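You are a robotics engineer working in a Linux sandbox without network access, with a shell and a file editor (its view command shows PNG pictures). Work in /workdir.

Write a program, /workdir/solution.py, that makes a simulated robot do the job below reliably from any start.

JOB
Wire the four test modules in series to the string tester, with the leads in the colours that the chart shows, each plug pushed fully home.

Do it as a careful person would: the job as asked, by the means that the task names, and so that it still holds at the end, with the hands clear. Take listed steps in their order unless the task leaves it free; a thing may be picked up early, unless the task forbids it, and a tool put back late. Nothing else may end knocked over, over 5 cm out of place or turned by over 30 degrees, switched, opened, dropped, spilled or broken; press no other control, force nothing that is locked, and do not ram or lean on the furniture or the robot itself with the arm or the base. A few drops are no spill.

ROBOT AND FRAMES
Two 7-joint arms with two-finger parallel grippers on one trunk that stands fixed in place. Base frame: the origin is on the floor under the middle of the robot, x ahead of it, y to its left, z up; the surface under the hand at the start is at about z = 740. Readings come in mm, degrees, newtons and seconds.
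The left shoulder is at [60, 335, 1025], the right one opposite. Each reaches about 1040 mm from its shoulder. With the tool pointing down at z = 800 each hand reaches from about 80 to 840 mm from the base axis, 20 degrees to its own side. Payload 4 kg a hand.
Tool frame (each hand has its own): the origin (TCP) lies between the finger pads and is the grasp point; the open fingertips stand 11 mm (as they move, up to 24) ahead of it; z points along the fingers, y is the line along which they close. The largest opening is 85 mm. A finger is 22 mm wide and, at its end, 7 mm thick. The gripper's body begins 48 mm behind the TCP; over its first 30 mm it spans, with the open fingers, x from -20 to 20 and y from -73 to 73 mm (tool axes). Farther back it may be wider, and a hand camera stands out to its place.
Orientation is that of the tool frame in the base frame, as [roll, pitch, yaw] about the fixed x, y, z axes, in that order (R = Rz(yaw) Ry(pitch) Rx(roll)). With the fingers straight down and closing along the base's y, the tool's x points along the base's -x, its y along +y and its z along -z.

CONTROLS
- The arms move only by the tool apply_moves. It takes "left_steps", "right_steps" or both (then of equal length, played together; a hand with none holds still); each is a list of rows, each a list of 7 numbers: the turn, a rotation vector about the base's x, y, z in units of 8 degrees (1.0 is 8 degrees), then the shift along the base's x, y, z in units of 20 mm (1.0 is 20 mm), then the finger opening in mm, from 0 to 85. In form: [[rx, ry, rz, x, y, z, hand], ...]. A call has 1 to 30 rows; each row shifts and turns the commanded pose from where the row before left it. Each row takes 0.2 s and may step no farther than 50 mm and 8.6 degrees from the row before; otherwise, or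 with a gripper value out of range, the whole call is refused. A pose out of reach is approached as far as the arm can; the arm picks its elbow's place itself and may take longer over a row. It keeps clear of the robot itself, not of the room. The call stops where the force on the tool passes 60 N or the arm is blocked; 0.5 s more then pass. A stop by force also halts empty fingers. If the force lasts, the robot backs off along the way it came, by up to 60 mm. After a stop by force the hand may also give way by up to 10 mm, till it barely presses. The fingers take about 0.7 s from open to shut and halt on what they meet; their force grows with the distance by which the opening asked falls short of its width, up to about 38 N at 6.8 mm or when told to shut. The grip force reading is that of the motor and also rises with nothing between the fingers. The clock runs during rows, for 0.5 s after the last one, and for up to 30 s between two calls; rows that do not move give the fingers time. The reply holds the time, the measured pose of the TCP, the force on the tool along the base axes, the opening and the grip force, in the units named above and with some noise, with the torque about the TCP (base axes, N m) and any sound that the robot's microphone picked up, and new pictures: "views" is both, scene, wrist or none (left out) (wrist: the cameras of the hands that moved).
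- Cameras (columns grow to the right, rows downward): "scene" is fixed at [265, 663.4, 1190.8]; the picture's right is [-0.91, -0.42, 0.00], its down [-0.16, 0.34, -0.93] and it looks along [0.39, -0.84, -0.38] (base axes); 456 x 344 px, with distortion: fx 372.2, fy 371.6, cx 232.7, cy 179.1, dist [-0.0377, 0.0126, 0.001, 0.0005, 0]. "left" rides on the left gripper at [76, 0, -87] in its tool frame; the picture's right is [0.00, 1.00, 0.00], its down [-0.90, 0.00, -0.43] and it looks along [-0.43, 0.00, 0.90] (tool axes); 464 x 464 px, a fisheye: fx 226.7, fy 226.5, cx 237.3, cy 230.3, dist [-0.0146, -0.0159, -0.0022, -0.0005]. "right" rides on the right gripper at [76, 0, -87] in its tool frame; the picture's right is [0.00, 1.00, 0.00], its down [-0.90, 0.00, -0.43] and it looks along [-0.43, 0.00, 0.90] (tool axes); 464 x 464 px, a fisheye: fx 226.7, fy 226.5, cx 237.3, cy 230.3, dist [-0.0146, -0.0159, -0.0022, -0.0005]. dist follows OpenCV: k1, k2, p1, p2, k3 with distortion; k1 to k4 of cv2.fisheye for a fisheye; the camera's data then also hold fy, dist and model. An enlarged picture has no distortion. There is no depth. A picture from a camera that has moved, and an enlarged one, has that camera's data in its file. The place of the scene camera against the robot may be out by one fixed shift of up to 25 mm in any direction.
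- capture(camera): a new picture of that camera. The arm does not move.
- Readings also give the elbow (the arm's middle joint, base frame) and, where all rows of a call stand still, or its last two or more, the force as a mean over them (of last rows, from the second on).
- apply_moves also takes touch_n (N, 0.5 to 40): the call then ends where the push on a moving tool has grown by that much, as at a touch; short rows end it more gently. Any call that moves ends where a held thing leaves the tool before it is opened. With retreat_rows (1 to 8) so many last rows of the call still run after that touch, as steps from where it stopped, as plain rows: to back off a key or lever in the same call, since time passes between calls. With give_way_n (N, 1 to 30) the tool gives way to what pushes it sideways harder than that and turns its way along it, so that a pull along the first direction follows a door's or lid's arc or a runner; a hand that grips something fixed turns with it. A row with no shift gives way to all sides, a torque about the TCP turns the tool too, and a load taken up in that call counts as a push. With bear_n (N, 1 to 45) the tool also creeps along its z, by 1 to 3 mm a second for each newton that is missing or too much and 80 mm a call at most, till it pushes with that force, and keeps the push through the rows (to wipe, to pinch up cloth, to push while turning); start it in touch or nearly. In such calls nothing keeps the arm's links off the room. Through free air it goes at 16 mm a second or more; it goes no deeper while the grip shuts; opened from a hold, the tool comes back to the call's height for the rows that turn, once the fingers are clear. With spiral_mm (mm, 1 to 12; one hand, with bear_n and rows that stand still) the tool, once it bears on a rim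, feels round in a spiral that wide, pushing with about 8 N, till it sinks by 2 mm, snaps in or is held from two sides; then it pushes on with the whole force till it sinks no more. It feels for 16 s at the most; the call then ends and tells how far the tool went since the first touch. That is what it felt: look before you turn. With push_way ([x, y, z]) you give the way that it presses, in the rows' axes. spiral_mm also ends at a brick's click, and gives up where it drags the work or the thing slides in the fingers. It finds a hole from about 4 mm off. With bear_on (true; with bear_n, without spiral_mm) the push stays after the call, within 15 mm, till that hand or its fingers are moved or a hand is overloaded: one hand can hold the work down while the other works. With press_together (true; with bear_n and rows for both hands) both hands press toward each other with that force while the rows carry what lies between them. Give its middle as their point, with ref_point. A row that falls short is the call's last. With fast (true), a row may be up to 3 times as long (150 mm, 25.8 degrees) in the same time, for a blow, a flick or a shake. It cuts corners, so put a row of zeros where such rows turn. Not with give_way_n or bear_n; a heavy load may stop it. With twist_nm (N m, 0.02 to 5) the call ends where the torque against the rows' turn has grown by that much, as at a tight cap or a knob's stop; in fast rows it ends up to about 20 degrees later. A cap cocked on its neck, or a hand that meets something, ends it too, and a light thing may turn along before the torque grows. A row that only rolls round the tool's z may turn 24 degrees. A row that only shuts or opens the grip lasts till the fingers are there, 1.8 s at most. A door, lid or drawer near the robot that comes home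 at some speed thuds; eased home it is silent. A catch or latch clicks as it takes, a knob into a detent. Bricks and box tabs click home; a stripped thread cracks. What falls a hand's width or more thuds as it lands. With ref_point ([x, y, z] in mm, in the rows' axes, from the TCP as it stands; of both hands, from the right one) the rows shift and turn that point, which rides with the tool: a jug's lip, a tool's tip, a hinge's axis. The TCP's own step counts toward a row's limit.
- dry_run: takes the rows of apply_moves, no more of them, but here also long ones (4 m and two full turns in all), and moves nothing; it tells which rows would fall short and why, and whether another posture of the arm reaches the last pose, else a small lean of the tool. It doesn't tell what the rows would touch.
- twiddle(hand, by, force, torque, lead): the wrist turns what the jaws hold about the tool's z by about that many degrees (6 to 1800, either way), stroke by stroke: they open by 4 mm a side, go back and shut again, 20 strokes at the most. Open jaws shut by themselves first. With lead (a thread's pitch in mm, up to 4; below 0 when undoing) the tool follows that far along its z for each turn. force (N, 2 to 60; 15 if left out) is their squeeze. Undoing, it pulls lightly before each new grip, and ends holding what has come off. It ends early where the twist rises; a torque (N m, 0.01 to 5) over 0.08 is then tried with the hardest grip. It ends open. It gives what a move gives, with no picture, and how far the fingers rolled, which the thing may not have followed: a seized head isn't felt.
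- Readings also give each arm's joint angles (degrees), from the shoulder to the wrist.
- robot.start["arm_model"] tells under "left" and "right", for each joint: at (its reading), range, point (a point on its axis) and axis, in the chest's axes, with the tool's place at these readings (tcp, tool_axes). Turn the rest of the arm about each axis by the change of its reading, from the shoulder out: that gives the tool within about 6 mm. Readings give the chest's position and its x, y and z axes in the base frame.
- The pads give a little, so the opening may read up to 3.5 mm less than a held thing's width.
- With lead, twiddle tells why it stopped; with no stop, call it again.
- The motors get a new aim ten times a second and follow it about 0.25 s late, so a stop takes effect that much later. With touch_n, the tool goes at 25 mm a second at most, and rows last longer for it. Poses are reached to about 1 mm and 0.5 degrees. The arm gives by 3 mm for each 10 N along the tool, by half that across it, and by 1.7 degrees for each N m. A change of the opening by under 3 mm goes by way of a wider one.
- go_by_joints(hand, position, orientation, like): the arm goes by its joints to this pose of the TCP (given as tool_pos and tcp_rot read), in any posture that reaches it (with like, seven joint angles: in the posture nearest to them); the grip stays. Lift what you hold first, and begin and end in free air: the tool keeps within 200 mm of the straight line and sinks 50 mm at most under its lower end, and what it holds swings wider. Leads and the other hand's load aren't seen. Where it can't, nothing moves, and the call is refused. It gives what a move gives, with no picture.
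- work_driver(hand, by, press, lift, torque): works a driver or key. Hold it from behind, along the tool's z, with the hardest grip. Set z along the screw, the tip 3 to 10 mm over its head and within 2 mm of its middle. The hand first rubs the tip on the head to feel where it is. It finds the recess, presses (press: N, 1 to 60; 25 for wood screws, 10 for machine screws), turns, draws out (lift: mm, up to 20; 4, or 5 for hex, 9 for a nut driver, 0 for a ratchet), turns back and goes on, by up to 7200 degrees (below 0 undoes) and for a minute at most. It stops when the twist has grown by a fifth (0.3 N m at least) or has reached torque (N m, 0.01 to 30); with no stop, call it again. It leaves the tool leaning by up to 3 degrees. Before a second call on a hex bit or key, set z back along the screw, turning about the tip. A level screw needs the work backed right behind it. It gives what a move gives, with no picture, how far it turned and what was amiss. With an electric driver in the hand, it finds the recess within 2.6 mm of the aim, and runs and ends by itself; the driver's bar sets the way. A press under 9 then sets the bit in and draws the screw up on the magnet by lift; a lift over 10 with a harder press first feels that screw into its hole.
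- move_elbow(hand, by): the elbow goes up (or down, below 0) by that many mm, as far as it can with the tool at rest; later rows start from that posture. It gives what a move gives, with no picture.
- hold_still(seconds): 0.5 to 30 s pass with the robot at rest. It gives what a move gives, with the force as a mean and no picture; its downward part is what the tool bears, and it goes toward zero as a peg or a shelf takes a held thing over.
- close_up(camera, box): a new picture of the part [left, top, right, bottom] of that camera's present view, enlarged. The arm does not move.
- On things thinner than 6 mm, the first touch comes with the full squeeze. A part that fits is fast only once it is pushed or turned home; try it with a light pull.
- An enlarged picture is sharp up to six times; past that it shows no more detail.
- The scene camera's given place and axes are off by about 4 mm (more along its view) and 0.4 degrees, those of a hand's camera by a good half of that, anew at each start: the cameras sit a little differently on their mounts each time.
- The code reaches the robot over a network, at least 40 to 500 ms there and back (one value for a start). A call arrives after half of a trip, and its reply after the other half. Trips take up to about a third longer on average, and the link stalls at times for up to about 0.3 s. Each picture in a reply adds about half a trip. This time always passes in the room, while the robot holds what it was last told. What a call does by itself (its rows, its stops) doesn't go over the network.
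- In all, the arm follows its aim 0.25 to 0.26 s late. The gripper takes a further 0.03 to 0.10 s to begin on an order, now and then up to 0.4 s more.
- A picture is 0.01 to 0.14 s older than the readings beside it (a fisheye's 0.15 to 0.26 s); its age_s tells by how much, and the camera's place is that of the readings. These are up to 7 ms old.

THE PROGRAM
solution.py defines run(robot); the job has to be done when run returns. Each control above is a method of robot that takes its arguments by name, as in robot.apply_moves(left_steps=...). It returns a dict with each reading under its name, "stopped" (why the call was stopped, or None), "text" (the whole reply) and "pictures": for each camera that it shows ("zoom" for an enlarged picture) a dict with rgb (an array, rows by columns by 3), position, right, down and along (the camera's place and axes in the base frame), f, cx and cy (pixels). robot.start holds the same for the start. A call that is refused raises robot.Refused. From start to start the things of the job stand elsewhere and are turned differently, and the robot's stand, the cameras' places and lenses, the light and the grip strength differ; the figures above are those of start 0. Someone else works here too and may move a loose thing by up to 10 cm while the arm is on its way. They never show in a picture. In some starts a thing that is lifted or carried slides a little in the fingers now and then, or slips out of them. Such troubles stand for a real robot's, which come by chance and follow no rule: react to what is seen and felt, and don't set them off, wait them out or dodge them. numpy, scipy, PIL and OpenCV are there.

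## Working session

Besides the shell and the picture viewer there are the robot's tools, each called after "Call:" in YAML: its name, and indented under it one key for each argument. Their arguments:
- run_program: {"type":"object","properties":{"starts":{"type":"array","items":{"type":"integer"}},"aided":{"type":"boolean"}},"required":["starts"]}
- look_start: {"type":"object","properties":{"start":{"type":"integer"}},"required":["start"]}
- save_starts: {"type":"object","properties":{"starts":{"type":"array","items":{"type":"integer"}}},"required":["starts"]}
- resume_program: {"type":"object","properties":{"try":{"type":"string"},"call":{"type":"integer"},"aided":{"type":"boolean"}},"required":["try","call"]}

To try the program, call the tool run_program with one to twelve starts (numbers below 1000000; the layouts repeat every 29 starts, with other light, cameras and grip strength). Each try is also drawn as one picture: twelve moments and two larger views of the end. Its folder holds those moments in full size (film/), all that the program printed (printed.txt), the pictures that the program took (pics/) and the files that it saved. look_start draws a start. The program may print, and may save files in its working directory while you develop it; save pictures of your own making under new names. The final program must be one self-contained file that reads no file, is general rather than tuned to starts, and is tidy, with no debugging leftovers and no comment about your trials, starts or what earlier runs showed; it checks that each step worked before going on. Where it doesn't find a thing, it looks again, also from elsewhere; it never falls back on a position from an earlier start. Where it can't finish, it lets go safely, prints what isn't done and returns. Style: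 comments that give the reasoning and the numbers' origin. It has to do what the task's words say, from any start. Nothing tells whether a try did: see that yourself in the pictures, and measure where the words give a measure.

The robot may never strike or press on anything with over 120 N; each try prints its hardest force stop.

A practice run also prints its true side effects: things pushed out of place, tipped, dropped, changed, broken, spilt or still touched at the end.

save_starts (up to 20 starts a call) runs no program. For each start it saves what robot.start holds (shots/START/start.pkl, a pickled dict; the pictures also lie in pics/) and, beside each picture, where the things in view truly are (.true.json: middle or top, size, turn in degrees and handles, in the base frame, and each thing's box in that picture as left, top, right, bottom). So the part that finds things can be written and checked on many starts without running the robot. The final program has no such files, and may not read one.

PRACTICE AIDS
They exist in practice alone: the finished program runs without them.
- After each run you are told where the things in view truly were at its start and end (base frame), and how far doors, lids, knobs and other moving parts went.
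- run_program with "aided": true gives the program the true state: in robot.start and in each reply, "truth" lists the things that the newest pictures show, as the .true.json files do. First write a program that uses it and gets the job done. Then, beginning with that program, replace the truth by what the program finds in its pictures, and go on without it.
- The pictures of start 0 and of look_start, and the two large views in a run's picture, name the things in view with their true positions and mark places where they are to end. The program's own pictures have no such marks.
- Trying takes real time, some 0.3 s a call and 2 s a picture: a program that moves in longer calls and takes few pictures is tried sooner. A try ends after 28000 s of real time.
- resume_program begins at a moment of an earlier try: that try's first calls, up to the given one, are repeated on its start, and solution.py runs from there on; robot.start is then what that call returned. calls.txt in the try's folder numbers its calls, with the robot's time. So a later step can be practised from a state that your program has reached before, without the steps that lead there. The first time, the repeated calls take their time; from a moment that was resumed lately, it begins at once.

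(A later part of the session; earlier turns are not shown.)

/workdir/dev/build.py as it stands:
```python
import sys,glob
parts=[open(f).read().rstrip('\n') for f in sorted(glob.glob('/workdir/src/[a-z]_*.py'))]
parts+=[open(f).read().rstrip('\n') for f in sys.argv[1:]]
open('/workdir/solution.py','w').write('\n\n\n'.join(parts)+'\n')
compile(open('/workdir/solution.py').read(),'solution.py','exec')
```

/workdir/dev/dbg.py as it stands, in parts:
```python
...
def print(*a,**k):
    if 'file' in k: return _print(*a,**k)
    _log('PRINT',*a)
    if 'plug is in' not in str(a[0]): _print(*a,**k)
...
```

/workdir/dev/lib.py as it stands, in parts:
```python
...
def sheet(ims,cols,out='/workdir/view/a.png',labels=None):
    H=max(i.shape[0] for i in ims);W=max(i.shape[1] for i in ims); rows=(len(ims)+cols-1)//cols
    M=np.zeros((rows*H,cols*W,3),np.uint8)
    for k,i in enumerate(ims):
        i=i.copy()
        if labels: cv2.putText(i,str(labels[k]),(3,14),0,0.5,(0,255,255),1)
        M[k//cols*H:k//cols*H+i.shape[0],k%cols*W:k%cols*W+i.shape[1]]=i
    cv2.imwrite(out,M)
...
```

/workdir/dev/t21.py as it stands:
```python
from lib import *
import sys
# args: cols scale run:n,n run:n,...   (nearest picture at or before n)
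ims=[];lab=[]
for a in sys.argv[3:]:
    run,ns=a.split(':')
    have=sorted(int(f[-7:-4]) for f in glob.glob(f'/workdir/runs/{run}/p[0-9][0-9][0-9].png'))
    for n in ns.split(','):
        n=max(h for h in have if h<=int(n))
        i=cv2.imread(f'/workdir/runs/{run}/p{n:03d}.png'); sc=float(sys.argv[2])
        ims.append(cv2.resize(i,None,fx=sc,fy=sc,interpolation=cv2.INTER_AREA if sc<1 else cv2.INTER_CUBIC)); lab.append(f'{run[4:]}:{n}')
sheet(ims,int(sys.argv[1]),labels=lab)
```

View /workdir/view/a.png

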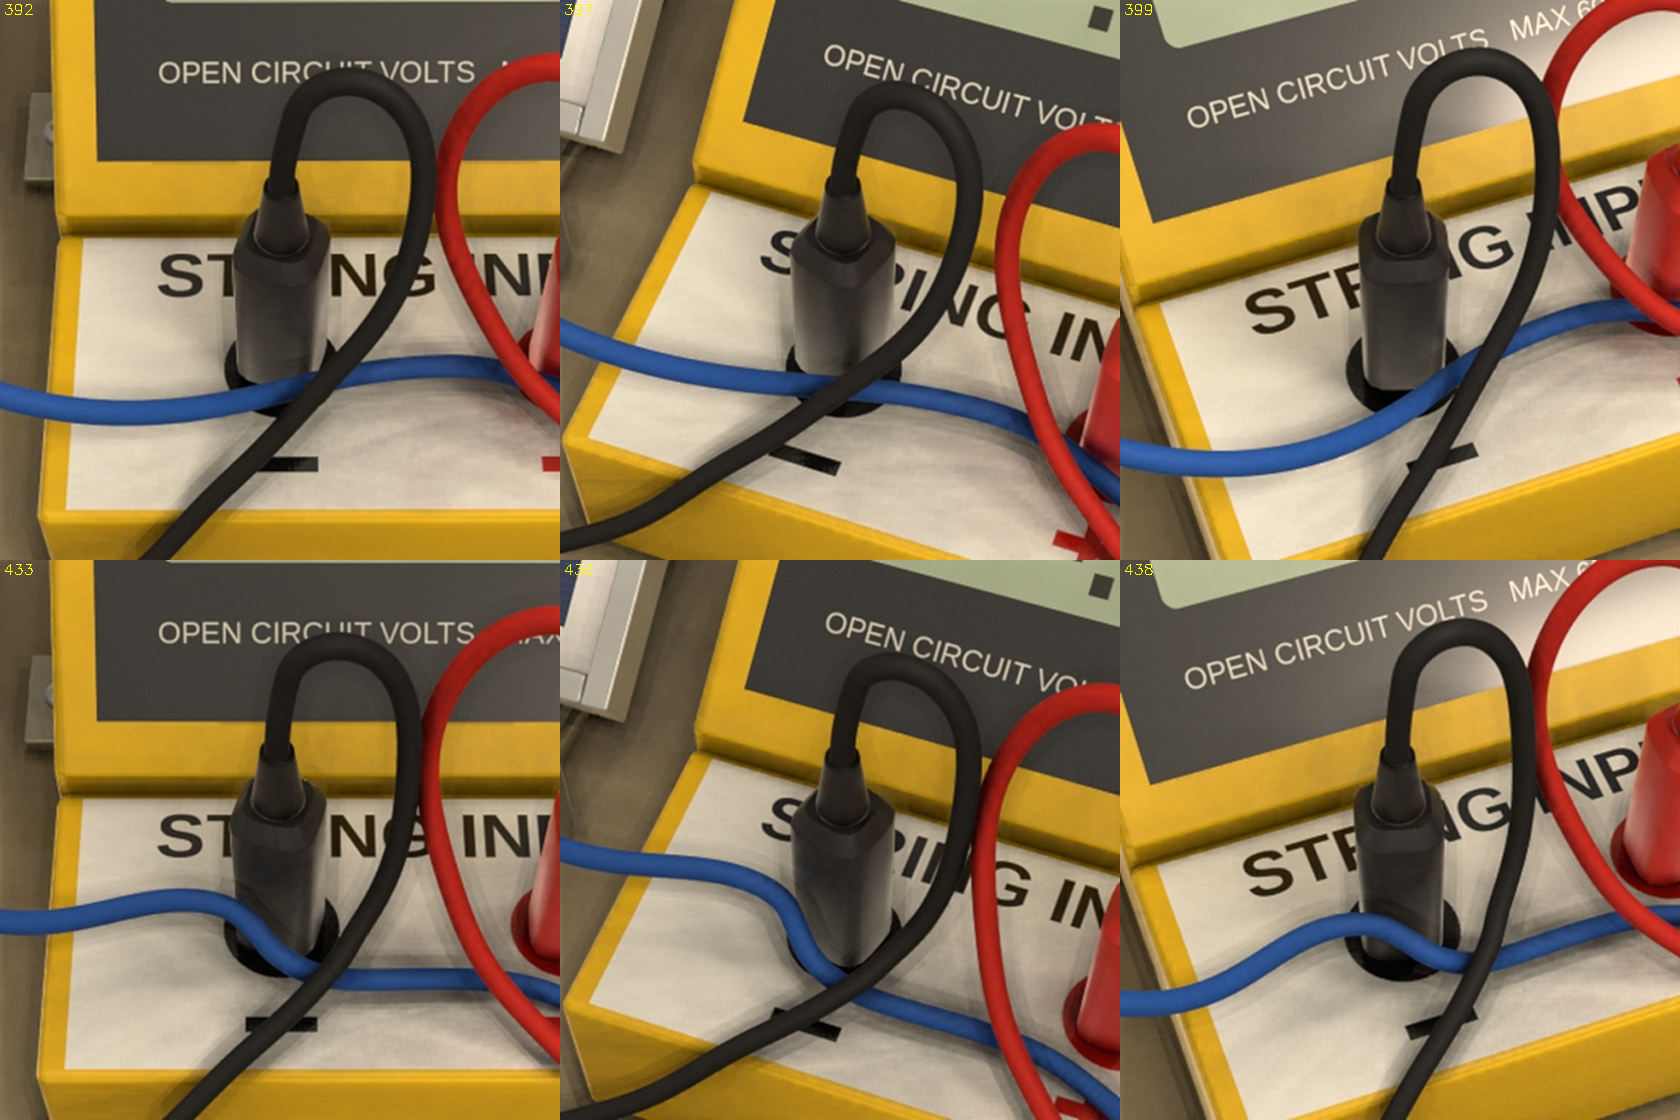

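```bash
cd /workdir; cat > solution.py <<'E'
def run(robot):
    o=robot.capture(camera='left')
    for t in o['truth']:
        if 'plug' in t['name']: print(t['name'],t['centre'])
E
cat runs/035_start209/pics/399_zoom.json; cat dev/lib.py | head -60
```

```text
{"position": [601.7, -27.6, 1006.1], "right": [-0.3399, -0.9404, -0.0001], "down": [-0.8578, 0.3101, -0.4099], "along": [0.3856, -0.1392, -0.9121], "f": 1283.2, "cx": 239.9, "cy": 528.0, "age_s": 0.238}import sys,glob,json,pickle,re,os
sys.path.insert(0,'/workdir/dev')
for f in sorted(glob.glob('/workdir/src/[a-y]_*.py')): exec(compile(open(f).read(),f,'exec'))
from geo import load,truth,loadpic
np.set_printoptions(precision=2,suppress=True,linewidth=200)
def eye0(): return {'mount':np.zeros(6),'gain':np.ones(3)}
def draw(view,poses,sc=2,parts=('body','boot','pin')):
    im=cv2.resize(np.clip(view.rgb,0,255).astype(np.uint8)[:,:,::-1],None,fx=sc,fy=sc,interpolation=cv2.INTER_CUBIC)
    for pose in poses:
        pts,_=outline(view,pose,parts)
        for u,v in (view.project(pose.place(pts))+.5)*sc-.5: cv2.circle(im,(int(u*8),int(v*8)),9,(0,255,0),-1,cv2.LINE_AA,3)
    return im
NOM=Pose([76,0,-87],Rotation.from_rotvec(np.radians([-19.95,-19.95,88.43])).as_matrix())
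def cal(run):
    eyes,at,axes=pickle.load(open(f'/workdir/runs/{run}/cal.pkl','rb'))
    for e in eyes.values():
        e['mount']=NOM.nudged(e['mount']) if len(e['mount'])==6 else Pose(*e['mount'])
    return eyes,Pose(at,axes)
def pic(run,n,eyes=None):
    p=json.load(open(f'/workdir/runs/{run}/p{n:03d}.json')); p['rgb']=cv2.imread(f'/workdir/runs/{run}/p{n:03d}.png')[:,:,::-1]
    e=(eyes or cal(run)[0])[p['side']]
    tool=Pose(p['tool'][0],Rotation.from_euler('xyz',p['tool'][1],degrees=True).as_matrix())
    v=View(p,tool,e['mount'],e['gain']); v.truth=p['truth']; v.side=p['side']; v.n=n
    return v
def sheet(ims,cols,out='/workdir/view/a.png',labels=None):
    H=max(i.shape[0] for i in ims);W=max(i.shape[1] for i in ims); rows=(len(ims)+cols-1)//cols
    M=np.zeros((rows*H,cols*W,3),np.uint8)
    for k,i in enumerate(ims):
        i=i.copy()
        if labels: cv2.putText(i,str(labels[k]),(3,14),0,0.5,(0,255,255),1)
        M[k//cols*H:k//cols*H+i.shape[0],k%cols*W:k%cols*W+i.shape[1]]=i
    cv2.imwrite(out,M)
def logs(run,key):
    return [(int(l[1:4]),l) for l in open(f'/workdir/runs/{run}/dbg.txt') if key in l]
```

Call:
resume_program:
  try: "035_start209"
  call: 355
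  aided: true

```text
start 209: the program ran to its end; ended at 716 s after 1 calls; force stops 0; side effects: none; picture: runs/036_start209/film.png
truly, at the start (base frame, mm): black tester lead middle [545.0, -5.0, 743.0]; black banana plug middle [543.0, 139.0, 747.0], turned 32.0 degrees; black banana plug middle [585.0, 133.0, 747.0], turned 130.0 degrees; red tester lead middle [552.0, -314.0, 743.0]; red banana plug middle [513.0, -448.0, 747.0], turned 113.0 degrees; red banana plug middle [554.0, -461.0, 747.0], turned 111.0 degrees; blue link lead middle [678.0, 81.0, 743.0]; blue banana plug middle [635.0, 194.0, 747.0], turned 162.0 degrees; blue banana plug middle [676.0, 204.0, 747.0], turned 60.0 degrees; blue link lead middle [670.0, -177.0, 765.0]; blue banana plug middle [641.0, -89.0, 747.0], turned -164.0 degrees; blue banana plug middle [679.0, -72.0, 747.0], turned -170.0 degrees; blue link lead middle [619.0, -216.0, 744.0]; blue banana plug middle [590.0, -334.0, 747.0], turned 155.0 degrees; blue banana plug middle [632.0, -338.0, 747.0], turned 146.0 degrees
truly, at the end (base frame, mm): black tester lead middle [728.0, 20.0, 797.0]; black banana plug middle [748.0, 165.0, 790.0], turned 0.0 degrees; black banana plug middle [748.0, -80.0, 793.0], turned -17.0 degrees; red tester lead middle [732.0, -227.0, 803.0]; red banana plug middle [748.0, -375.0, 789.0], turned -179.0 degrees; red banana plug middle [748.0, -130.0, 790.0], turned 179.0 degrees; blue link lead middle [727.0, 117.0, 798.0]; blue banana plug middle [748.0, 75.0, 790.0], turned 0.0 degrees; blue banana plug middle [748.0, 215.0, 790.0], turned -180.0 degrees; blue link lead middle [732.0, -117.0, 811.0]; blue banana plug middle [748.0, 25.0, 790.0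], turned 16.0 degrees; blue banana plug middle [748.0, -235.0, 790.0], turned -1.0 degrees; blue link lead middle [750.0, -310.0, 821.0]; blue banana plug middle [748.0, -425.0, 790.0], turned 90.0 degrees; blue banana plug middle [748.0, -285.0, 790.0], turned 155.0 degrees; corner cap middle [567.0, -650.0, 747.0], turned 4.0 degrees
black banana plug [748.0, 165.0, 790.0]
black banana plug [748.0, -80.0, 793.0]
red banana plug [748.0, -375.0, 789.0]
red banana plug [748.0, -130.0, 790.0]
blue banana plug [748.0, 75.0, 790.0]
blue banana plug [748.0, 215.0, 790.0]
blue banana plug [748.0, 25.0, 790.0]
blue banana plug [748.0, -235.0, 790.0]
blue banana plug [748.0, -425.0, 790.0]
blue banana plug [748.0, -285.0, 790.0]
```

```bash
cd /workdir/dev; ls ../runs/035_start209/pics/*.png | wc -l; python3 - <<'E'
from lib import *
fs=sorted(glob.glob('/workdir/runs/035_start209/pics/*_zoom.png'))
fs=[f for f in fs if 130<int(f.split('/')[-1][:3])<356]
print(len(fs))
ims=[np.clip(cv2.resize(cv2.imread(f),(200,200),interpolation=cv2.INTER_AREA)*1.3,0,255).astype('uint8') for f in fs]
sheet(ims,9,labels=[f.split('/')[-1][:3] for f in fs])
E
```

```text
132
51
```

View /workdir/view/a.png

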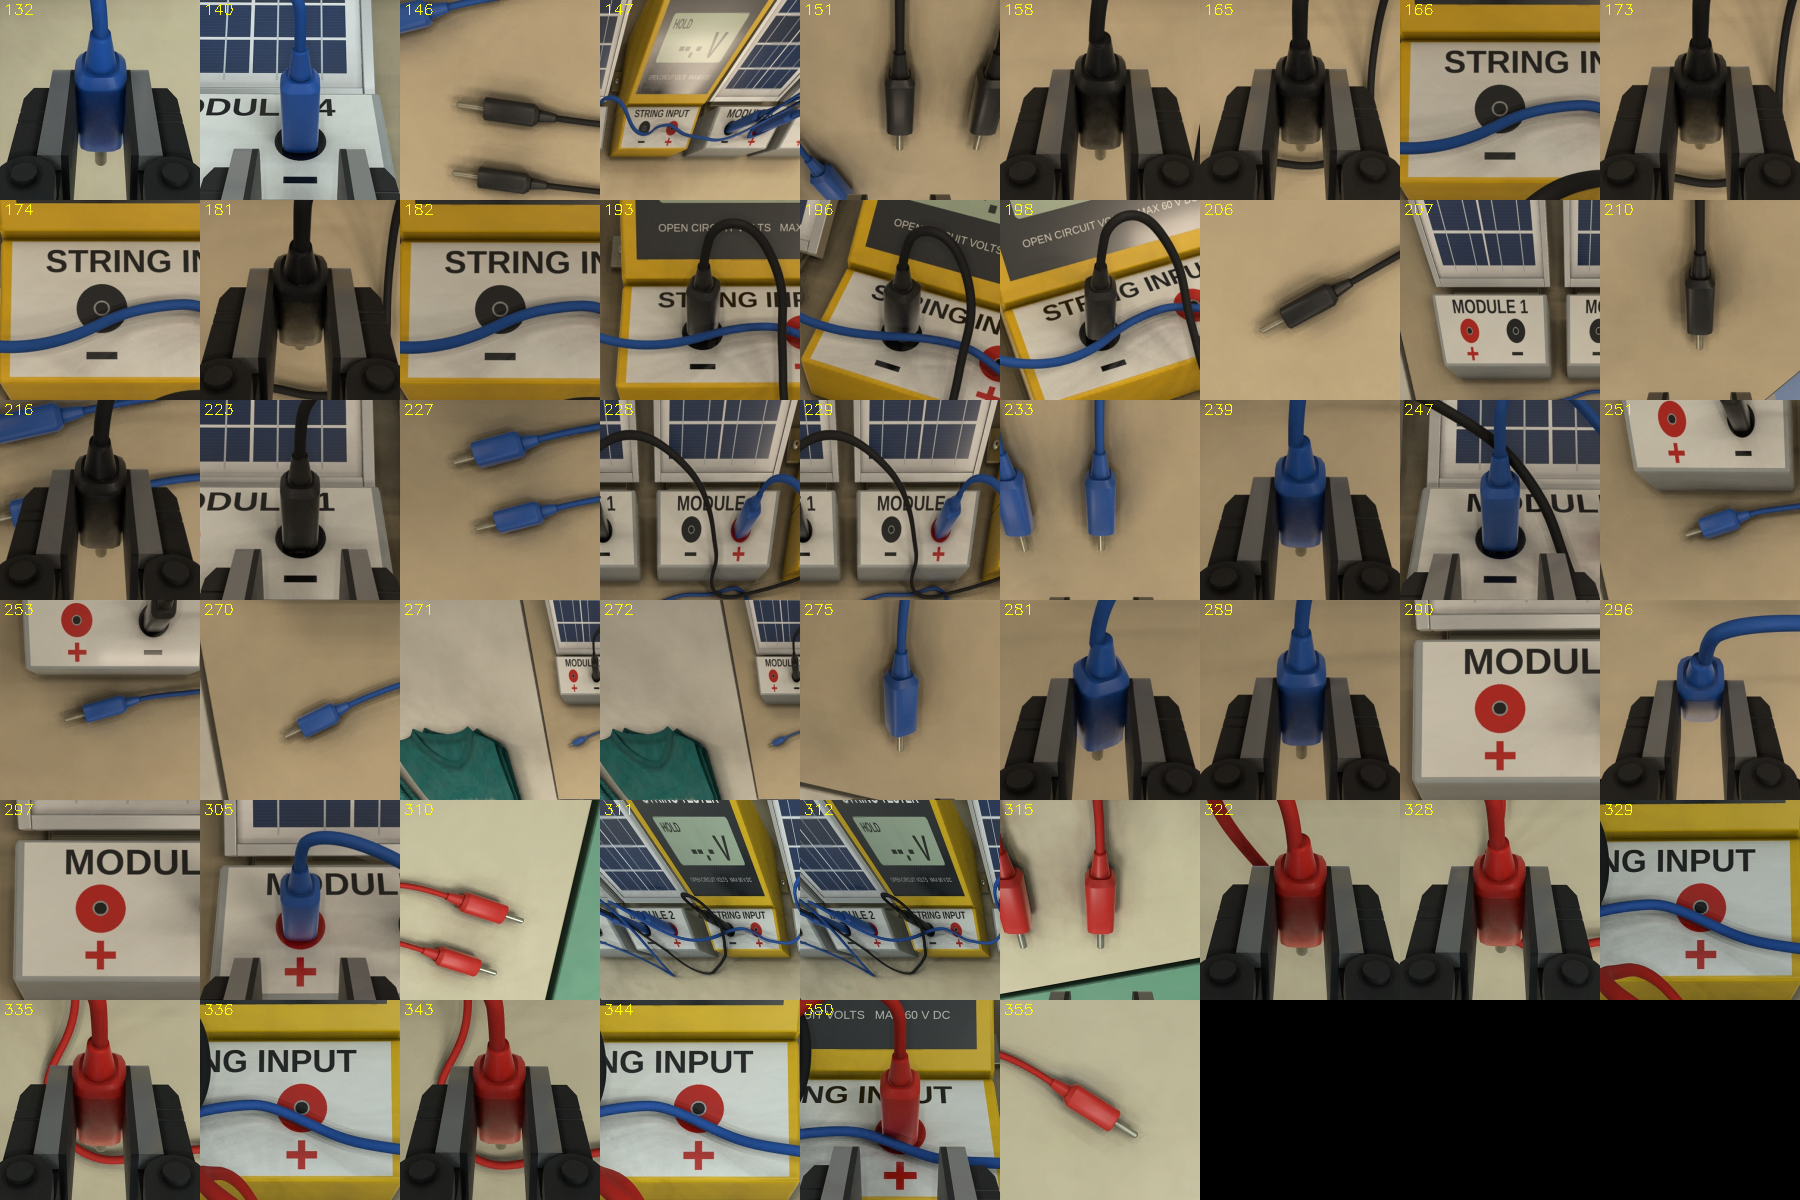

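```bash
cd /workdir/dev; cat t41.py; python3 t41.py 028 034 2>&1 | tail -70; cat > verb.py <<'E'
_S['verbose']=True
E
cd ..; python3 dev/build.py dev/dbg.py dev/verb.py
```

```text
import glob,re,sys,collections
C=collections.defaultdict(lambda:[0,0,0,0])
for f in sorted(sum([glob.glob(f'/workdir/runs/{r}_*/dbg.txt') for r in sys.argv[1:]],[])):
    sock=None; seen=set(); order=[]
    for l in open(f):
        m=re.search(r'plan (module \d .|tester .) (left|right) \d+ -?\d+ \[ *\S+ +\S+ +\S+ +(\S+)',l)
        if m: sock=m[1]; b=m[3]
        if 'picked' in l and sock not in order: C[sock][0]+=1; order.append(sock); seen.add((sock,b))
        if 'SWEEP' in l:
            C[sock][2]+=1
            if ('s',sock) not in seen: C[sock][1]+=1; seen.add(('s',sock))
        if 'push False' in l: C[sock][3]+=1
    B={s:b for s,b in seen if s!='s'}
    if len(sys.argv)==2: print(f[-15:-8],' '.join(s.replace('module ','').replace('tester ','T').replace(' ','')+':'+B[s][:-1]+('*' if ('s',s) in seen else '') for s in order))
print('socket: picks, with sweep, sweeps, failed pushes')
for k in sorted(C): print(k,C[k])
socket: picks, with sweep, sweeps, failed pushes
module 1 + [24, 0, 0, 0]
module 1 - [24, 2, 2, 1]
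module 2 + [24, 5, 5, 0]
module 2 - [24, 0, 0, 0]
module 3 + [24, 6, 8, 0]
module 3 - [24, 4, 16, 13]
module 4 + [23, 1, 1, 1]
module 4 - [24, 1, 1, 0]
tester + [24, 10, 15, 1]
tester - [24, 4, 9, 2]
```

Call:
run_program:
  starts: [209,122,151]
  aided: true

```text
start 209: the program ran to its end; ended at 642 s after 325 calls; force stops 0; side effects: none; picture: runs/037_start209/film.png
truly, at the start (base frame, mm): black tester lead middle [545.0, -5.0, 743.0]; black banana plug middle [543.0, 139.0, 747.0], turned 32.0 degrees; black banana plug middle [585.0, 133.0, 747.0], turned 130.0 degrees; red tester lead middle [552.0, -314.0, 743.0]; red banana plug middle [513.0, -448.0, 747.0], turned 113.0 degrees; red banana plug middle [554.0, -461.0, 747.0], turned 111.0 degrees; blue link lead middle [678.0, 81.0, 743.0]; blue banana plug middle [635.0, 194.0, 747.0], turned 162.0 degrees; blue banana plug middle [676.0, 204.0, 747.0], turned 60.0 degrees; blue link lead middle [670.0, -177.0, 765.0]; blue banana plug middle [641.0, -89.0, 747.0], turned -164.0 degrees; blue banana plug middle [679.0, -72.0, 747.0], turned -170.0 degrees; blue link lead middle [619.0, -216.0, 744.0]; blue banana plug middle [590.0, -334.0, 747.0], turned 155.0 degrees; blue banana plug middle [632.0, -338.0, 747.0], turned 146.0 degrees
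truly, at the end (base frame, mm): black tester lead middle [726.0, 14.0, 798.0]; black banana plug middle [748.0, 165.0, 790.0], turned 0.0 degrees; black banana plug middle [748.0, -80.0, 790.0], turned 0.0 degrees; red tester lead middle [726.0, -220.0, 800.0]; red banana plug middle [748.0, -375.0, 790.0], turned -179.0 degrees; red banana plug middle [748.0, -130.0, 790.0], turned 179.0 degrees; blue link lead middle [726.0, 129.0, 798.0]; blue banana plug middle [748.0, 75.0, 790.0], turned -1.0 degrees; blue banana plug middle [748.0, 216.0, 790.0], turned -24.0 degrees; blue link lead middle [725.0, -117.0, 809.0]; blue banana plug middle [748.0, 25.0, 790.0], turned 11.0 degrees; blue banana plug middle [748.0, -235.0, 790.0], turned -1.0 degrees; blue link lead middle [750.0, -309.0, 821.0]; blue banana plug middle [748.0, -425.0, 790.0], turned 92.0 degrees; blue banana plug middle [748.0, -285.0, 790.0], turned 158.0 degrees; corner cap middle [567.0, -650.0, 747.0], turned 4.0 degrees
aside
real 744

start 122: the program ran to its end; ended at 772 s after 355 calls; force stops 3, the hardest at 60 N; side effects: none; picture: runs/037_start122/film.png
truly, at the start (base frame, mm): black tester lead middle [545.0, -5.0, 743.0]; black banana plug middle [543.0, 139.0, 747.0], turned 32.0 degrees; black banana plug middle [585.0, 133.0, 747.0], turned 130.0 degrees; red tester lead middle [552.0, -314.0, 743.0]; red banana plug middle [513.0, -448.0, 747.0], turned 113.0 degrees; red banana plug middle [554.0, -461.0, 747.0], turned 111.0 degrees; blue link lead middle [678.0, 81.0, 743.0]; blue banana plug middle [635.0, 194.0, 747.0], turned 162.0 degrees; blue banana plug middle [676.0, 204.0, 747.0], turned 60.0 degrees; blue link lead middle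 [670.0, -177.0, 765.0]; blue banana plug middle [641.0, -89.0, 747.0], turned -164.0 degrees; blue banana plug middle [679.0, -72.0, 747.0], turned -170.0 degrees; blue link lead middle [619.0, -216.0, 744.0]; blue banana plug middle [590.0, -334.0, 747.0], turned 155.0 degrees; blue banana plug middle [632.0, -338.0, 747.0], turned 146.0 degrees
truly, at the end (base frame, mm): black tester lead middle [719.0, 15.0, 797.0]; black banana plug middle [748.0, 165.0, 790.0], turned 2.0 degrees; black banana plug middle [748.0, -80.0, 790.0], turned 27.0 degrees; red tester lead middle [729.0, -218.0, 801.0]; red banana plug middle [748.0, -375.0, 790.0], turned 179.0 degrees; red banana plug middle [748.0, -130.0, 790.0], turned -180.0 degrees; blue link lead middle [731.0, 117.0, 803.0]; blue banana plug middle [748.0, 215.0, 790.0], turned 23.0 degrees; blue banana plug middle [748.0, 75.0, 790.0], turned 83.0 degrees; blue link lead middle [730.0, -114.0, 812.0]; blue banana plug middle [748.0, 25.0, 790.0], turned 25.0 degrees; blue banana plug middle [748.0, -235.0, 790.0], turned -1.0 degrees; blue link lead middle [750.0, -307.0, 820.0]; blue banana plug middle [748.0, -425.0, 789.0], turned 90.0 degrees; blue banana plug middle [748.0, -285.0, 790.0], turned 91.0 degrees; corner cap middle [567.0, -650.0, 747.0], turned 4.0 degrees
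untwist
untwist
real 873

start 151: the program ran to its end; ended at 634 s after 312 calls; force stops 0; side effects: none; picture: runs/037_start151/film.png
truly, at the start (base frame, mm): black tester lead middle [545.0, -5.0, 743.0]; black banana plug middle [543.0, 139.0, 747.0], turned 32.0 degrees; black banana plug middle [585.0, 133.0, 747.0], turned 130.0 degrees; red tester lead middle [552.0, -314.0, 743.0]; red banana plug middle [513.0, -448.0, 747.0], turned 113.0 degrees; red banana plug middle [554.0, -461.0, 747.0], turned 111.0 degrees; blue link lead middle [678.0, 81.0, 743.0]; blue banana plug middle [635.0, 194.0, 747.0], turned 162.0 degrees; blue banana plug middle [676.0, 204.0, 747.0], turned 60.0 degrees; blue link lead middle [670.0, -177.0, 765.0]; blue banana plug middle [641.0, -89.0, 747.0], turned -164.0 degrees; blue banana plug middle [679.0, -72.0, 747.0], turned -170.0 degrees; blue link lead middle [619.0, -216.0, 744.0]; blue banana plug middle [590.0, -334.0, 747.0], turned 155.0 degrees; blue banana plug middle [632.0, -338.0, 747.0], turned 146.0 degrees
truly, at the end (base frame, mm): black tester lead middle [717.0, 15.0, 798.0]; black banana plug middle [748.0, 165.0, 790.0], turned 1.0 degrees; black banana plug middle [748.0, -80.0, 790.0], turned 0.0 degrees; red tester lead middle [727.0, -222.0, 801.0]; red banana plug middle [748.0, -375.0, 790.0], turned 179.0 degrees; red banana plug middle [748.0, -130.0, 790.0], turned 179.0 degrees; blue link lead middle [737.0, 111.0, 800.0]; blue banana plug middle [748.0, 215.0, 790.0], turned 89.0 degrees; blue banana plug middle [748.0, 75.0, 790.0], turned -2.0 degrees; blue link lead middle [725.0, -118.0, 810.0]; blue banana plug middle [748.0, 25.0, 790.0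], turned 21.0 degrees; blue banana plug middle [748.0, -235.0, 790.0], turned 0.0 degrees; blue link lead middle [750.0, -308.0, 821.0]; blue banana plug middle [748.0, -425.0, 790.0], turned 90.0 degrees; blue banana plug middle [748.0, -285.0, 790.0], turned 157.0 degrees; corner cap middle [567.0, -650.0, 747.0], turned 4.0 degrees
real 748
```

```bash
cd /workdir; grep -n "stopped\|SWEEP\|UNTWIST\|push\|CABLE\|NEXT\|PRINT" runs/037_start122/dbg.txt | grep -v "first touch" | cut -c1-230
```

```text
20:[ 28    49s    45r] NEXT blue[676.9 205.1 746.8] b102 p0 s0.98 err[ 0.9  1.1 -0.2] module 2 - clutter 0.04 swept 0.0
39:[ 43    78s    87r]   push True off [ 0.18 -0.27 -0.8 ] tilt [1.77 0.33] F [-0.5, 0.3, 1.9] w 14.1 SNAP [790.0]
45:[ 49    91s   100r] NEXT blue[633.9 194.4 746.8] b110 p0 s0.95 err[ 0.9  1.4 -1.2] module 1 + clutter 0.00 swept 0.0
63:[ 63   114s   131r]   push True off [ 0.5  -0.94 -0.77] tilt [1.54 0.62] F [0.6, -0.1, 0.5] w 15.5 SNAP [790.0]
69:[ 69   127s   141r] NEXT blue[679.4 -68.  746.8] b112 p0 s0.87 err[ 0.4  4.  -0.2] module 3 - clutter 0.00 swept 0.0
89:[ 85   158s   184r]   push True off [ 0.57  0.07 -0.8 ] tilt [1.63 0.24] F [-0.4, 0.2, 1.3] w 14.0 SNAP [790.0]
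96:[ 92   174s   197r] NEXT blue[638.7 -90.7 746.8] b122 p0 s0.95 err[ 0.7  0.3 -1.2] module 2 + clutter 0.00 swept 0.0
99:[ 94   174s   199r]   CABLE module 2 + [-0.38 -0.92]
124:[118   248s   293r]   UNTWIST module 2 -
128:[122   251s   298r] NEXT blue[639.1 -90.9 746.8] b122 p0 s0.93 err[ 1.1  0.1 -1.2] module 2 + clutter 0.10 swept 0.0
149:[138   289s   356r]   push True off [ 0.57 -0.29 -1.83] tilt [1.27 0.72] F [0.3, 0.8, 0.8] w 15.7 SNAP [790.0]
156:[145   312s   377r] NEXT blue[ 633.  -292.5  746.8] b-110 p0 s0.86 err[ 1.   2.5 -0.2] module 3 + clutter 0.00 swept 0.0
175:[161   350s   429r]   push True off [ 1.69 -0.04 -1.53] tilt [2.41 0.03] F [1.8, -0.2, 0.5] w 14.2 SNAP [790.0]
181:[167   362s   441r] NEXT blue[ 594.9 -277.5  746.8] b-145 p0 s0.85 err[ 0.9  0.5 -0.2] module 4 - clutter 0.01 swept 0.0
198:[180   387s   481r]   push True off [ 0.72 -0.23 -0.88] tilt [ 1.42 -0.11] F [0.4, 0.3, 0.9] w 14.2 SNAP [789.0]
204:[186   401s   492r] NEXT black[586.3 135.4 746.8] b83 p0 s0.90 err[ 1.3  2.4 -0.2] tester - clutter 0.00 swept 0.0
207:[188   401s   494r]   CABLE tester - [-1.    0.04]
223:[201   443s   534r]   SWEEP [-1.  0.]
227:[205   448s   544r]   CABLE tester - [-0.92 -0.38]
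229:[207   452s   548r]    >> apply_moves stopped in row 1 (left hand): the force on the tool changed by as much as was asked; the commanded pose now lies on the row's line, as far along as the tool got
233:[208   455s   555r]   SWEEP [-0.9 -0.4]
237:[212   460s   563r]   CABLE tester - [-0.92 -0.38]
239:[214   464s   568r]    >> apply_moves stopped in row 1 (left hand): the force on the tool changed by as much as was asked; the commanded pose now lies on the row's line, as far along as the tool got
243:[215   467s   573r]   SWEEP [-0.9 -0.4]
247:[219   472s   582r]   CABLE tester - [-0.91 -0.41]
253:[222   481s   593r]   push True off [-0.   -0.17 -1.37] tilt [ 1.34 -0.14] F [0.6, 0.0, 1.6] w 14.1 SNAP [790.0]
260:[229   499s   608r] NEXT black[543.7 136.4 746.8] b117 p0 s0.93 err[ 1.7  0.4 -0.2] module 1 - clutter 0.00 swept 0.0
277:[243   535s   650r]   push True off [ 0.27 -0.31 -1.6 ] tilt [ 1.17 -1.35] F [-0.3, 0.4, 0.3] w 13.7 SNAP [790.0]
283:[249   548s   658r] NEXT red[ 553.5 -461.6  746.8] b-108 p0 s0.95 err[-0.5 -0.6 -0.2] tester + clutter 0.05 swept 0.0
286:[251   548s   660r]   CABLE tester + [-0.9   0.44]
291:[256   584s   685r]    >> apply_moves stopped in row 2 (left hand): the force on the tool passed its limit at 60 N (the readings are from after the stop); the commanded pose is now the measured one
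295:[259   588s   691r]    >> apply_moves stopped in row 1 (left hand): the force on the tool passed its limit at 60 N (the readings are from after the stop); the commanded pose is now the measured one
301:[264   597s   708r]    >> apply_moves stopped in row 3 (left hand): the force on the tool passed its limit at 60 N (the readings are from after the stop); the commanded pose is now the measured one
310:[272   609s   729r]    >> apply_moves heard: pop | stopped in row 3 (left hand): the force on the tool changed by as much as was asked; the commanded pose now lies on the row's line, as far along as the tool got
316:[275   628s   742r]   UNTWIST tester -
320:[279   631s   745r] NEXT red[ 553.8 -460.   746.8] b-108 p0 s0.97 err[-0.2  1.  -0.2] tester + clutter 0.00 swept 0.0
323:[281   631s   747r]   CABLE tester + [-0.99 -0.11]
336:[293   662s   774r]    >> apply_moves stopped in row 1 (right hand): the force on the tool changed by as much as was asked; the commanded pose now lies on the row's line, as far along as the tool got
340:[294   665s   781r]   SWEEP [-1.  -0.1]
348:[300   678s   800r]   push True off [ 1.16  0.16 -0.98] tilt [1.79 0.57] F [0.8, 1.1, 0.0] w 13.9 SNAP [790.0]
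355:[307   695s   812r] NEXT red[ 567.  -364.1  746.8] b-125 p0 s0.95 err[ 1.   1.9 -0.2] module 4 + clutter 0.00 swept 0.0
371:[320   719s   840r]   push True off [ 0.54  0.34 -0.94] tilt [ 1.46 -0.83] F [0.3, -0.3, 0.8] w 14.1 SNAP [790.0]
```

```bash
cd /workdir; for s in 209 151; do grep  "SWEEP\|UNTWIST\|push\|CABLE\|NEXT\|PRINT" runs/037_start$s/dbg.txt | grep -v "first touch" | cut -c1-150; echo; done
```

```text
[ 28    49s    45r] NEXT blue[678.9 -70.4 747.7] b113 p0 s0.92 err[-0.1  1.6  0.7] module 3 - clutter 0.00 swept 0.0
[ 43    79s    93r]   push True off [ 0.17  0.04 -0.83] tilt [1.88 0.  ] F [-0.3, 0.1, 0.7] w 14.0 SNAP [790.0]
[ 50    95s   109r] NEXT blue[637.7 -89.3 747.7] b123 p0 s0.95 err[-0.3  1.7 -0.3] module 2 + clutter 0.00 swept 0.0
[ 66   130s   162r]   push True off [ 0.91 -0.34 -1.11] tilt [2.   0.59] F [0.7, -0.4, 1.3] w 14.8 SNAP [790.0]
[ 73   153s   180r] NEXT blue[ 652.8 -270.6  747.7] b-111 p0 s0.99 err[-0.2  1.4 -0.3] module 3 + clutter 0.00 swept 0.0
[ 90   186s   224r]   push True off [ 0.37  0.54 -1.72] tilt [ 1.74 -0.28] F [0.7, -0.5, 1.0] w 15.7 SNAP [790.0]
[ 97   200s   239r] NEXT blue[ 608.3 -250.8  747.7] b-150 p0 s0.98 err[1.3 1.2 0.7] module 4 - clutter 0.00 swept 0.0
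[110   232s   281r]   push True off [-0.93 -0.18 -1.04] tilt [ 0.28 -0.81] F [0.4, -0.4, 0.3] w 14.0 SNAP [790.0]
[117   247s   297r] NEXT black[585.6 135.4 747.7] b82 p0 s0.90 err[0.6 2.4 0.7] tester - clutter 0.00 swept 0.0
[119   247s   299r]   CABLE tester - [-0.99  0.13]
[132   280s   352r]   SWEEP [-1.   0.1]
[136   285s   365r]   CABLE tester - [-0.92 -0.38]
[139   292s   383r]   SWEEP [-0.9 -0.4]
[143   298s   396r]   CABLE tester - [-0.94 -0.35]
[146   305s   413r]   SWEEP [-0.9 -0.4]
[150   310s   427r]   CABLE tester - [-0.94 -0.35]
[154   318s   444r]   push True off [ 0.01 -0.12  0.71] tilt [ 1.81 -0.36] F [0.6, 0.5, 0.2] w 14.2 SNAP [790.0]
[161   335s   465r] NEXT black[543.3 137.2 747.7] b118 p0 s0.88 err[1.3 1.2 0.7] module 1 - clutter 0.00 swept 0.0
[176   362s   504r]   push True off [ 0.45  0.51 -0.71] tilt [2.25 0.13] F [0.6, -0.3, 0.3] w 14.0 SNAP [790.0]
[182   374s   513r] NEXT red[ 553.2 -460.4  747.7] b-108 p0 s1.02 err[-0.8  0.6  0.7] tester + clutter 0.00 swept 0.0
[185   374s   516r]   CABLE tester + [-0.91  0.42]
[198   410s   557r]   SWEEP [-0.9  0.4]
[206   424s   576r]   push True off [ 0.98 -0.13 -0.23] tilt [1.57 0.  ] F [-0.5, 0.7, 0.1] w 14.1 SNAP [790.0]
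[213   442s   586r] NEXT red[ 566.1 -364.3  747.7] b-126 p0 s0.98 err[0.1 0.7 0.7] module 4 + clutter 0.00 swept 0.0
[228   464s   611r]   push True off [ 0.23 -0.1  -0.95] tilt [1.63 0.19] F [-0.2, -0.4, 0.5] w 14.1 SNAP [790.0]
[234   477s   619r] NEXT blue[635.7 195.6 747.7] b102 p0 s0.95 err[0.7 1.6 0.7] module 2 - clutter 0.00 swept 0.0
[250   506s   653r]   push True off [ 0.09  0.38 -1.02] tilt [ 1.4  -0.07] F [-0.2, -0.8, 0.3] w 14.1 SNAP [790.0]
[256   518s   663r] NEXT blue[683.  192.4 747.7] b103 p0 s0.97 err[1.  0.4 0.7] module 1 + clutter 0.14 swept 0.0
[273   553s   687r] NEXT blue[633.1 216.4 747.7] b123 p0 s0.99 err[ 0.1  1.4 -0.3] module 1 + clutter 0.08 swept 0.0
[289   577s   709r]   push True off [ 0.77  0.79 -1.19] tilt [2.33 0.14] F [0.5, 0.2, 0.7] w 15.5 SNAP [790.0]

[ 28    51s    47r] NEXT blue[678.9 -70.9 747.4] b114 p0 s0.89 err[-0.1  1.1  0.4] module 3 - clutter 0.00 swept 0.0
[ 44    84s    93r]   push True off [-0.69  0.07 -0.14] tilt [1.61 0.22] F [0.0, 0.5, 1.6] w 13.8 SNAP [790.0]
[ 51    99s   107r] NEXT blue[638.9 -92.  747.4] b123 p0 s0.99 err[ 0.9 -1.  -0.6] module 2 + clutter 0.00 swept 0.0
[ 67   139s   156r]   push True off [ 0.81 -0.62 -0.51] tilt [1.97 0.33] F [0.1, -0.6, 0.3] w 15.6 SNAP [790.0]
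[ 74   163s   171r] NEXT blue[676.9 204.3 747.4] b103 p0 s0.99 err[0.9 0.3 0.4] module 2 - clutter 0.01 swept 0.0
[ 90   194s   220r]   push True off [-0.6   0.15 -0.53] tilt [ 1.61 -0.22] F [0.2, 0.1, 1.1] w 14.0 SNAP [790.0]
[ 96   207s   233r] NEXT blue[628.6 184.5 747.4] b113 p0 s1.00 err[0.6 0.5 0.4] module 1 + clutter 0.00 swept 0.0
[110   231s   268r]   push True off [ 0.57 -0.06 -0.74] tilt [ 2.   -0.66] F [0.1, 0.9, 0.7] w 13.9 SNAP [790.0]
[116   246s   283r] NEXT blue[ 649.  -278.6  747.4] b-110 p0 s0.94 err[ 0.   0.4 -0.6] module 3 + clutter 0.00 swept 0.0
[132   279s   336r]   push True off [ 0.89  0.42 -1.26] tilt [ 2.   -0.27] F [0.8, 0.4, 0.4] w 15.9 SNAP [790.0]
[138   292s   353r] NEXT blue[ 606.6 -259.4  747.4] b-148 p0 s0.93 err[0.6 0.6 0.4] module 4 - clutter 0.00 swept 0.0
[153   322s   400r]   push True off [-0.6   0.11 -0.32] tilt [ 1.34 -0.49] F [0.2, -0.1, 0.0] w 14.1 SNAP [790.0]
[160   337s   415r] NEXT black[585.8 134.  747.4] b83 p0 s0.93 err[0.8 1.  0.4] tester - clutter 0.00 swept 0.0
[162   337s   417r]   CABLE tester - [-0.99  0.17]
[174   366s   463r]   SWEEP [-1.   0.2]
[178   372s   475r]   CABLE tester - [-0.92 -0.38]
[181   379s   489r]   SWEEP [-0.9 -0.4]
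[185   384s   503r]   CABLE tester - [-0.94 -0.35]
[188   392s   518r]   SWEEP [-0.9 -0.4]
[192   397s   527r]   CABLE tester - [-0.94 -0.35]
[196   407s   541r]   push True off [-0.31  0.09 -1.11] tilt [ 1.43 -0.19] F [0.8, 0.3, 1.2] w 14.1 SNAP [790.0]
[203   425s   559r] NEXT black[542.3 137.  747.4] b117 p0 s0.93 err[0.3 1.  0.4] module 1 - clutter 0.00 swept 0.0
[218   452s   589r]   push True off [-0.64  0.07 -0.67] tilt [1.34 0.06] F [0.7, 0.1, 1.3] w 14.0 SNAP [790.0]
[224   464s   599r] NEXT red[ 553.7 -461.9  747.4] b-108 p0 s0.99 err[-0.3 -0.9  0.4] tester + clutter 0.05 swept 0.0
[227   464s   601r]   CABLE tester + [-0.91  0.41]
[239   499s   638r]   SWEEP [-0.9  0.4]
[243   505s   648r]   CABLE tester + [-0.91  0.42]
[246   512s   658r]   SWEEP [-0.9  0.4]
[254   527s   679r]   push True off [ 1.22  0.03 -2.  ] tilt [ 1.31 -0.33] F [0.6, 0.3, 0.1] w 13.9 SNAP [790.0]
[261   545s   689r] NEXT red[ 575.9 -344.   747.4] b-121 p0 s0.98 err[-0.1  1.   0.4] module 4 + clutter 0.00 swept 0.0
[276   569s   713r]   push True off [-0.47  0.32 -0.68] tilt [ 1.09 -0.7 ] F [0.5, -0.4, 0.7] w 14.2 SNAP [790.0]
```

```bash
cd /workdir; sed -n 284,320p runs/037_start122/dbg.txt | cut -c1-200; cd dev; python3 t21.py 4 0.9 037_start122:205,219,225,251,252,281,303,330
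```

```text
[250   548s   659r]   measure 1 red[ 553.7 -460.   746.8] b-107 p-0 s1.00 err[-0.3  1.  -0.2]
[250   548s   659r]   plan tester + right 66 0 [ 558. -448.  767.  433.   24.] repose
[251   548s   660r]   CABLE tester + [-0.9   0.44]
[252   551s   661r]      mv 7 [487.5, -513.5, 1002.0] F [-0.1, -0.5, -0.2] w 22.1
[253   561s   665r]    joints left [  -9.   62.  -94.   79. -112.  -97.  108.] -> [ -10.   60.  -91.   80. -114.  -94.  108.]
[254   577s   672r]      mv 13 [730.8, -87.2, 802.7] F [-1.6, -3.9, 2.4] w 22.7
[255   582s   681r]      mv 1 [731.4, -87.7, 803.6] F [-1.1, -5.2, 2.5] w 15.1
[256   584s   685r]    >> apply_moves stopped in row 2 (left hand): the force on the tool passed its limit at 60 N (the readings are from after the stop); the commanded pose is now the measured one
[256   584s   685r]      mv 8 [721.9, -94.2, 805.2] F [-7.6, -5.4, 1.1] w 2.6
[257   586s   687r]      mv 1 [720.2, -95.0, 805.4] F [0.1, -0.2, 0.0] w 21.8
[258   586s   688r]      mv 1 [735.5, -84.2, 802.7] F [-0.3, -3.3, -0.2] w 22.3
[259   588s   691r]    >> apply_moves stopped in row 1 (left hand): the force on the tool passed its limit at 60 N (the readings are from after the stop); the commanded pose is now the measured one
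[259   588s   691r]      mv 1 [738.2, -84.6, 804.0] F [2.0, 0.0, 0.4] w 16.2
[260   590s   695r]      mv 8 [736.2, -73.7, 806.2] F [6.8, -3.6, 2.6] w 16.2
[261   592s   699r]      mv 1 [737.1, -74.1, 806.3] F [0.3, -0.1, -1.0] w 22.7
[262   594s   702r]      mv 7 [731.0, -88.4, 802.0] F [0.0, -0.7, -0.2] w 22.7
[263   596s   705r]      mv 1 [731.8, -88.3, 802.5] F [0.9, -1.0, 2.8] w 14.8
[264   597s   708r]    >> apply_moves stopped in row 3 (left hand): the force on the tool passed its limit at 60 N (the readings are from after the stop); the commanded pose is now the measured one
[264   597s   708r]      mv 8 [729.1, -85.6, 802.1] F [-2.1, -4.7, 0.0] w 14.8
[265   599s   711r]      mv 1 [728.6, -87.1, 802.6] F [0.1, 0.6, -0.5] w 22.0
[266   600s   712r]      mv 1 [733.3, -85.1, 802.7] F [0.8, -2.2, -0.9] w 22.5
[267   601s   715r]      mv 1 [734.0, -85.4, 803.6] F [1.4, -2.3, 0.9] w 15.2
[268   604s   719r]      mv 8 [734.2, -71.1, 805.7] F [0.1, -3.9, 2.6] w 15.2
[269   605s   721r]      mv 1 [734.0, -71.1, 805.6] F [-0.4, -1.2, -0.4] w 22.2
[270   607s   725r]      mv 7 [734.4, -83.9, 802.9] F [2.4, -3.8, 2.0] w 22.4
[271   608s   727r]      mv 1 [734.6, -85.6, 803.2] F [6.7, -7.1, 0.5] w 15.9
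[272   609s   729r]    >> apply_moves heard: pop | stopped in row 3 (left hand): the force on the tool changed by as much as was asked; the commanded pose now lies on the row's line, as far along as t
[272   609s   729r]      mv 8 [734.2, -81.5, 803.8] F [-0.4, 0.3, 3.3] w 15.6
[273   611s   732r]    >> apply_moves heard: snap
[273   611s   732r]      mv 1 [734.0, -82.5, 804.5] F [0.5, -3.0, 1.1] w 22.3
[274   612s   734r]      mv 1 [732.4, -85.7, 801.4] F [1.0, -2.5, 2.2] w 22.3
[275   628s   742r]      mv 15 [538.7, 105.9, 970.7] F [0.0, 0.6, 0.4] w 22.3
[275   628s   742r]   UNTWIST tester -
[276   629s   743r]      mv 4 [486.4, 145.1, 981.1] F [-0.6, 0.2, 0.0] w 22.3
[277   631s   743r]      mv 6 [487.9, -362.4, 980.1] F [-0.1, -0.1, -0.2] w 22.1
[279   631s   745r] survey red[ 553.8 -460.   746.8] b-108 p0 s0.97 err[-0.2  1.  -0.2]; red[ 513.6 -448.3  746.8] b-108 p0 s0.96 err[ 0.6 -0.3 -0.2]
[279   631s   745r] NEXT red[ 553.8 -460.   746.8] b-108 p0 s0.97 err[-0.2  1.  -0.2] tester + clutter 0.00 swept 0.0
```

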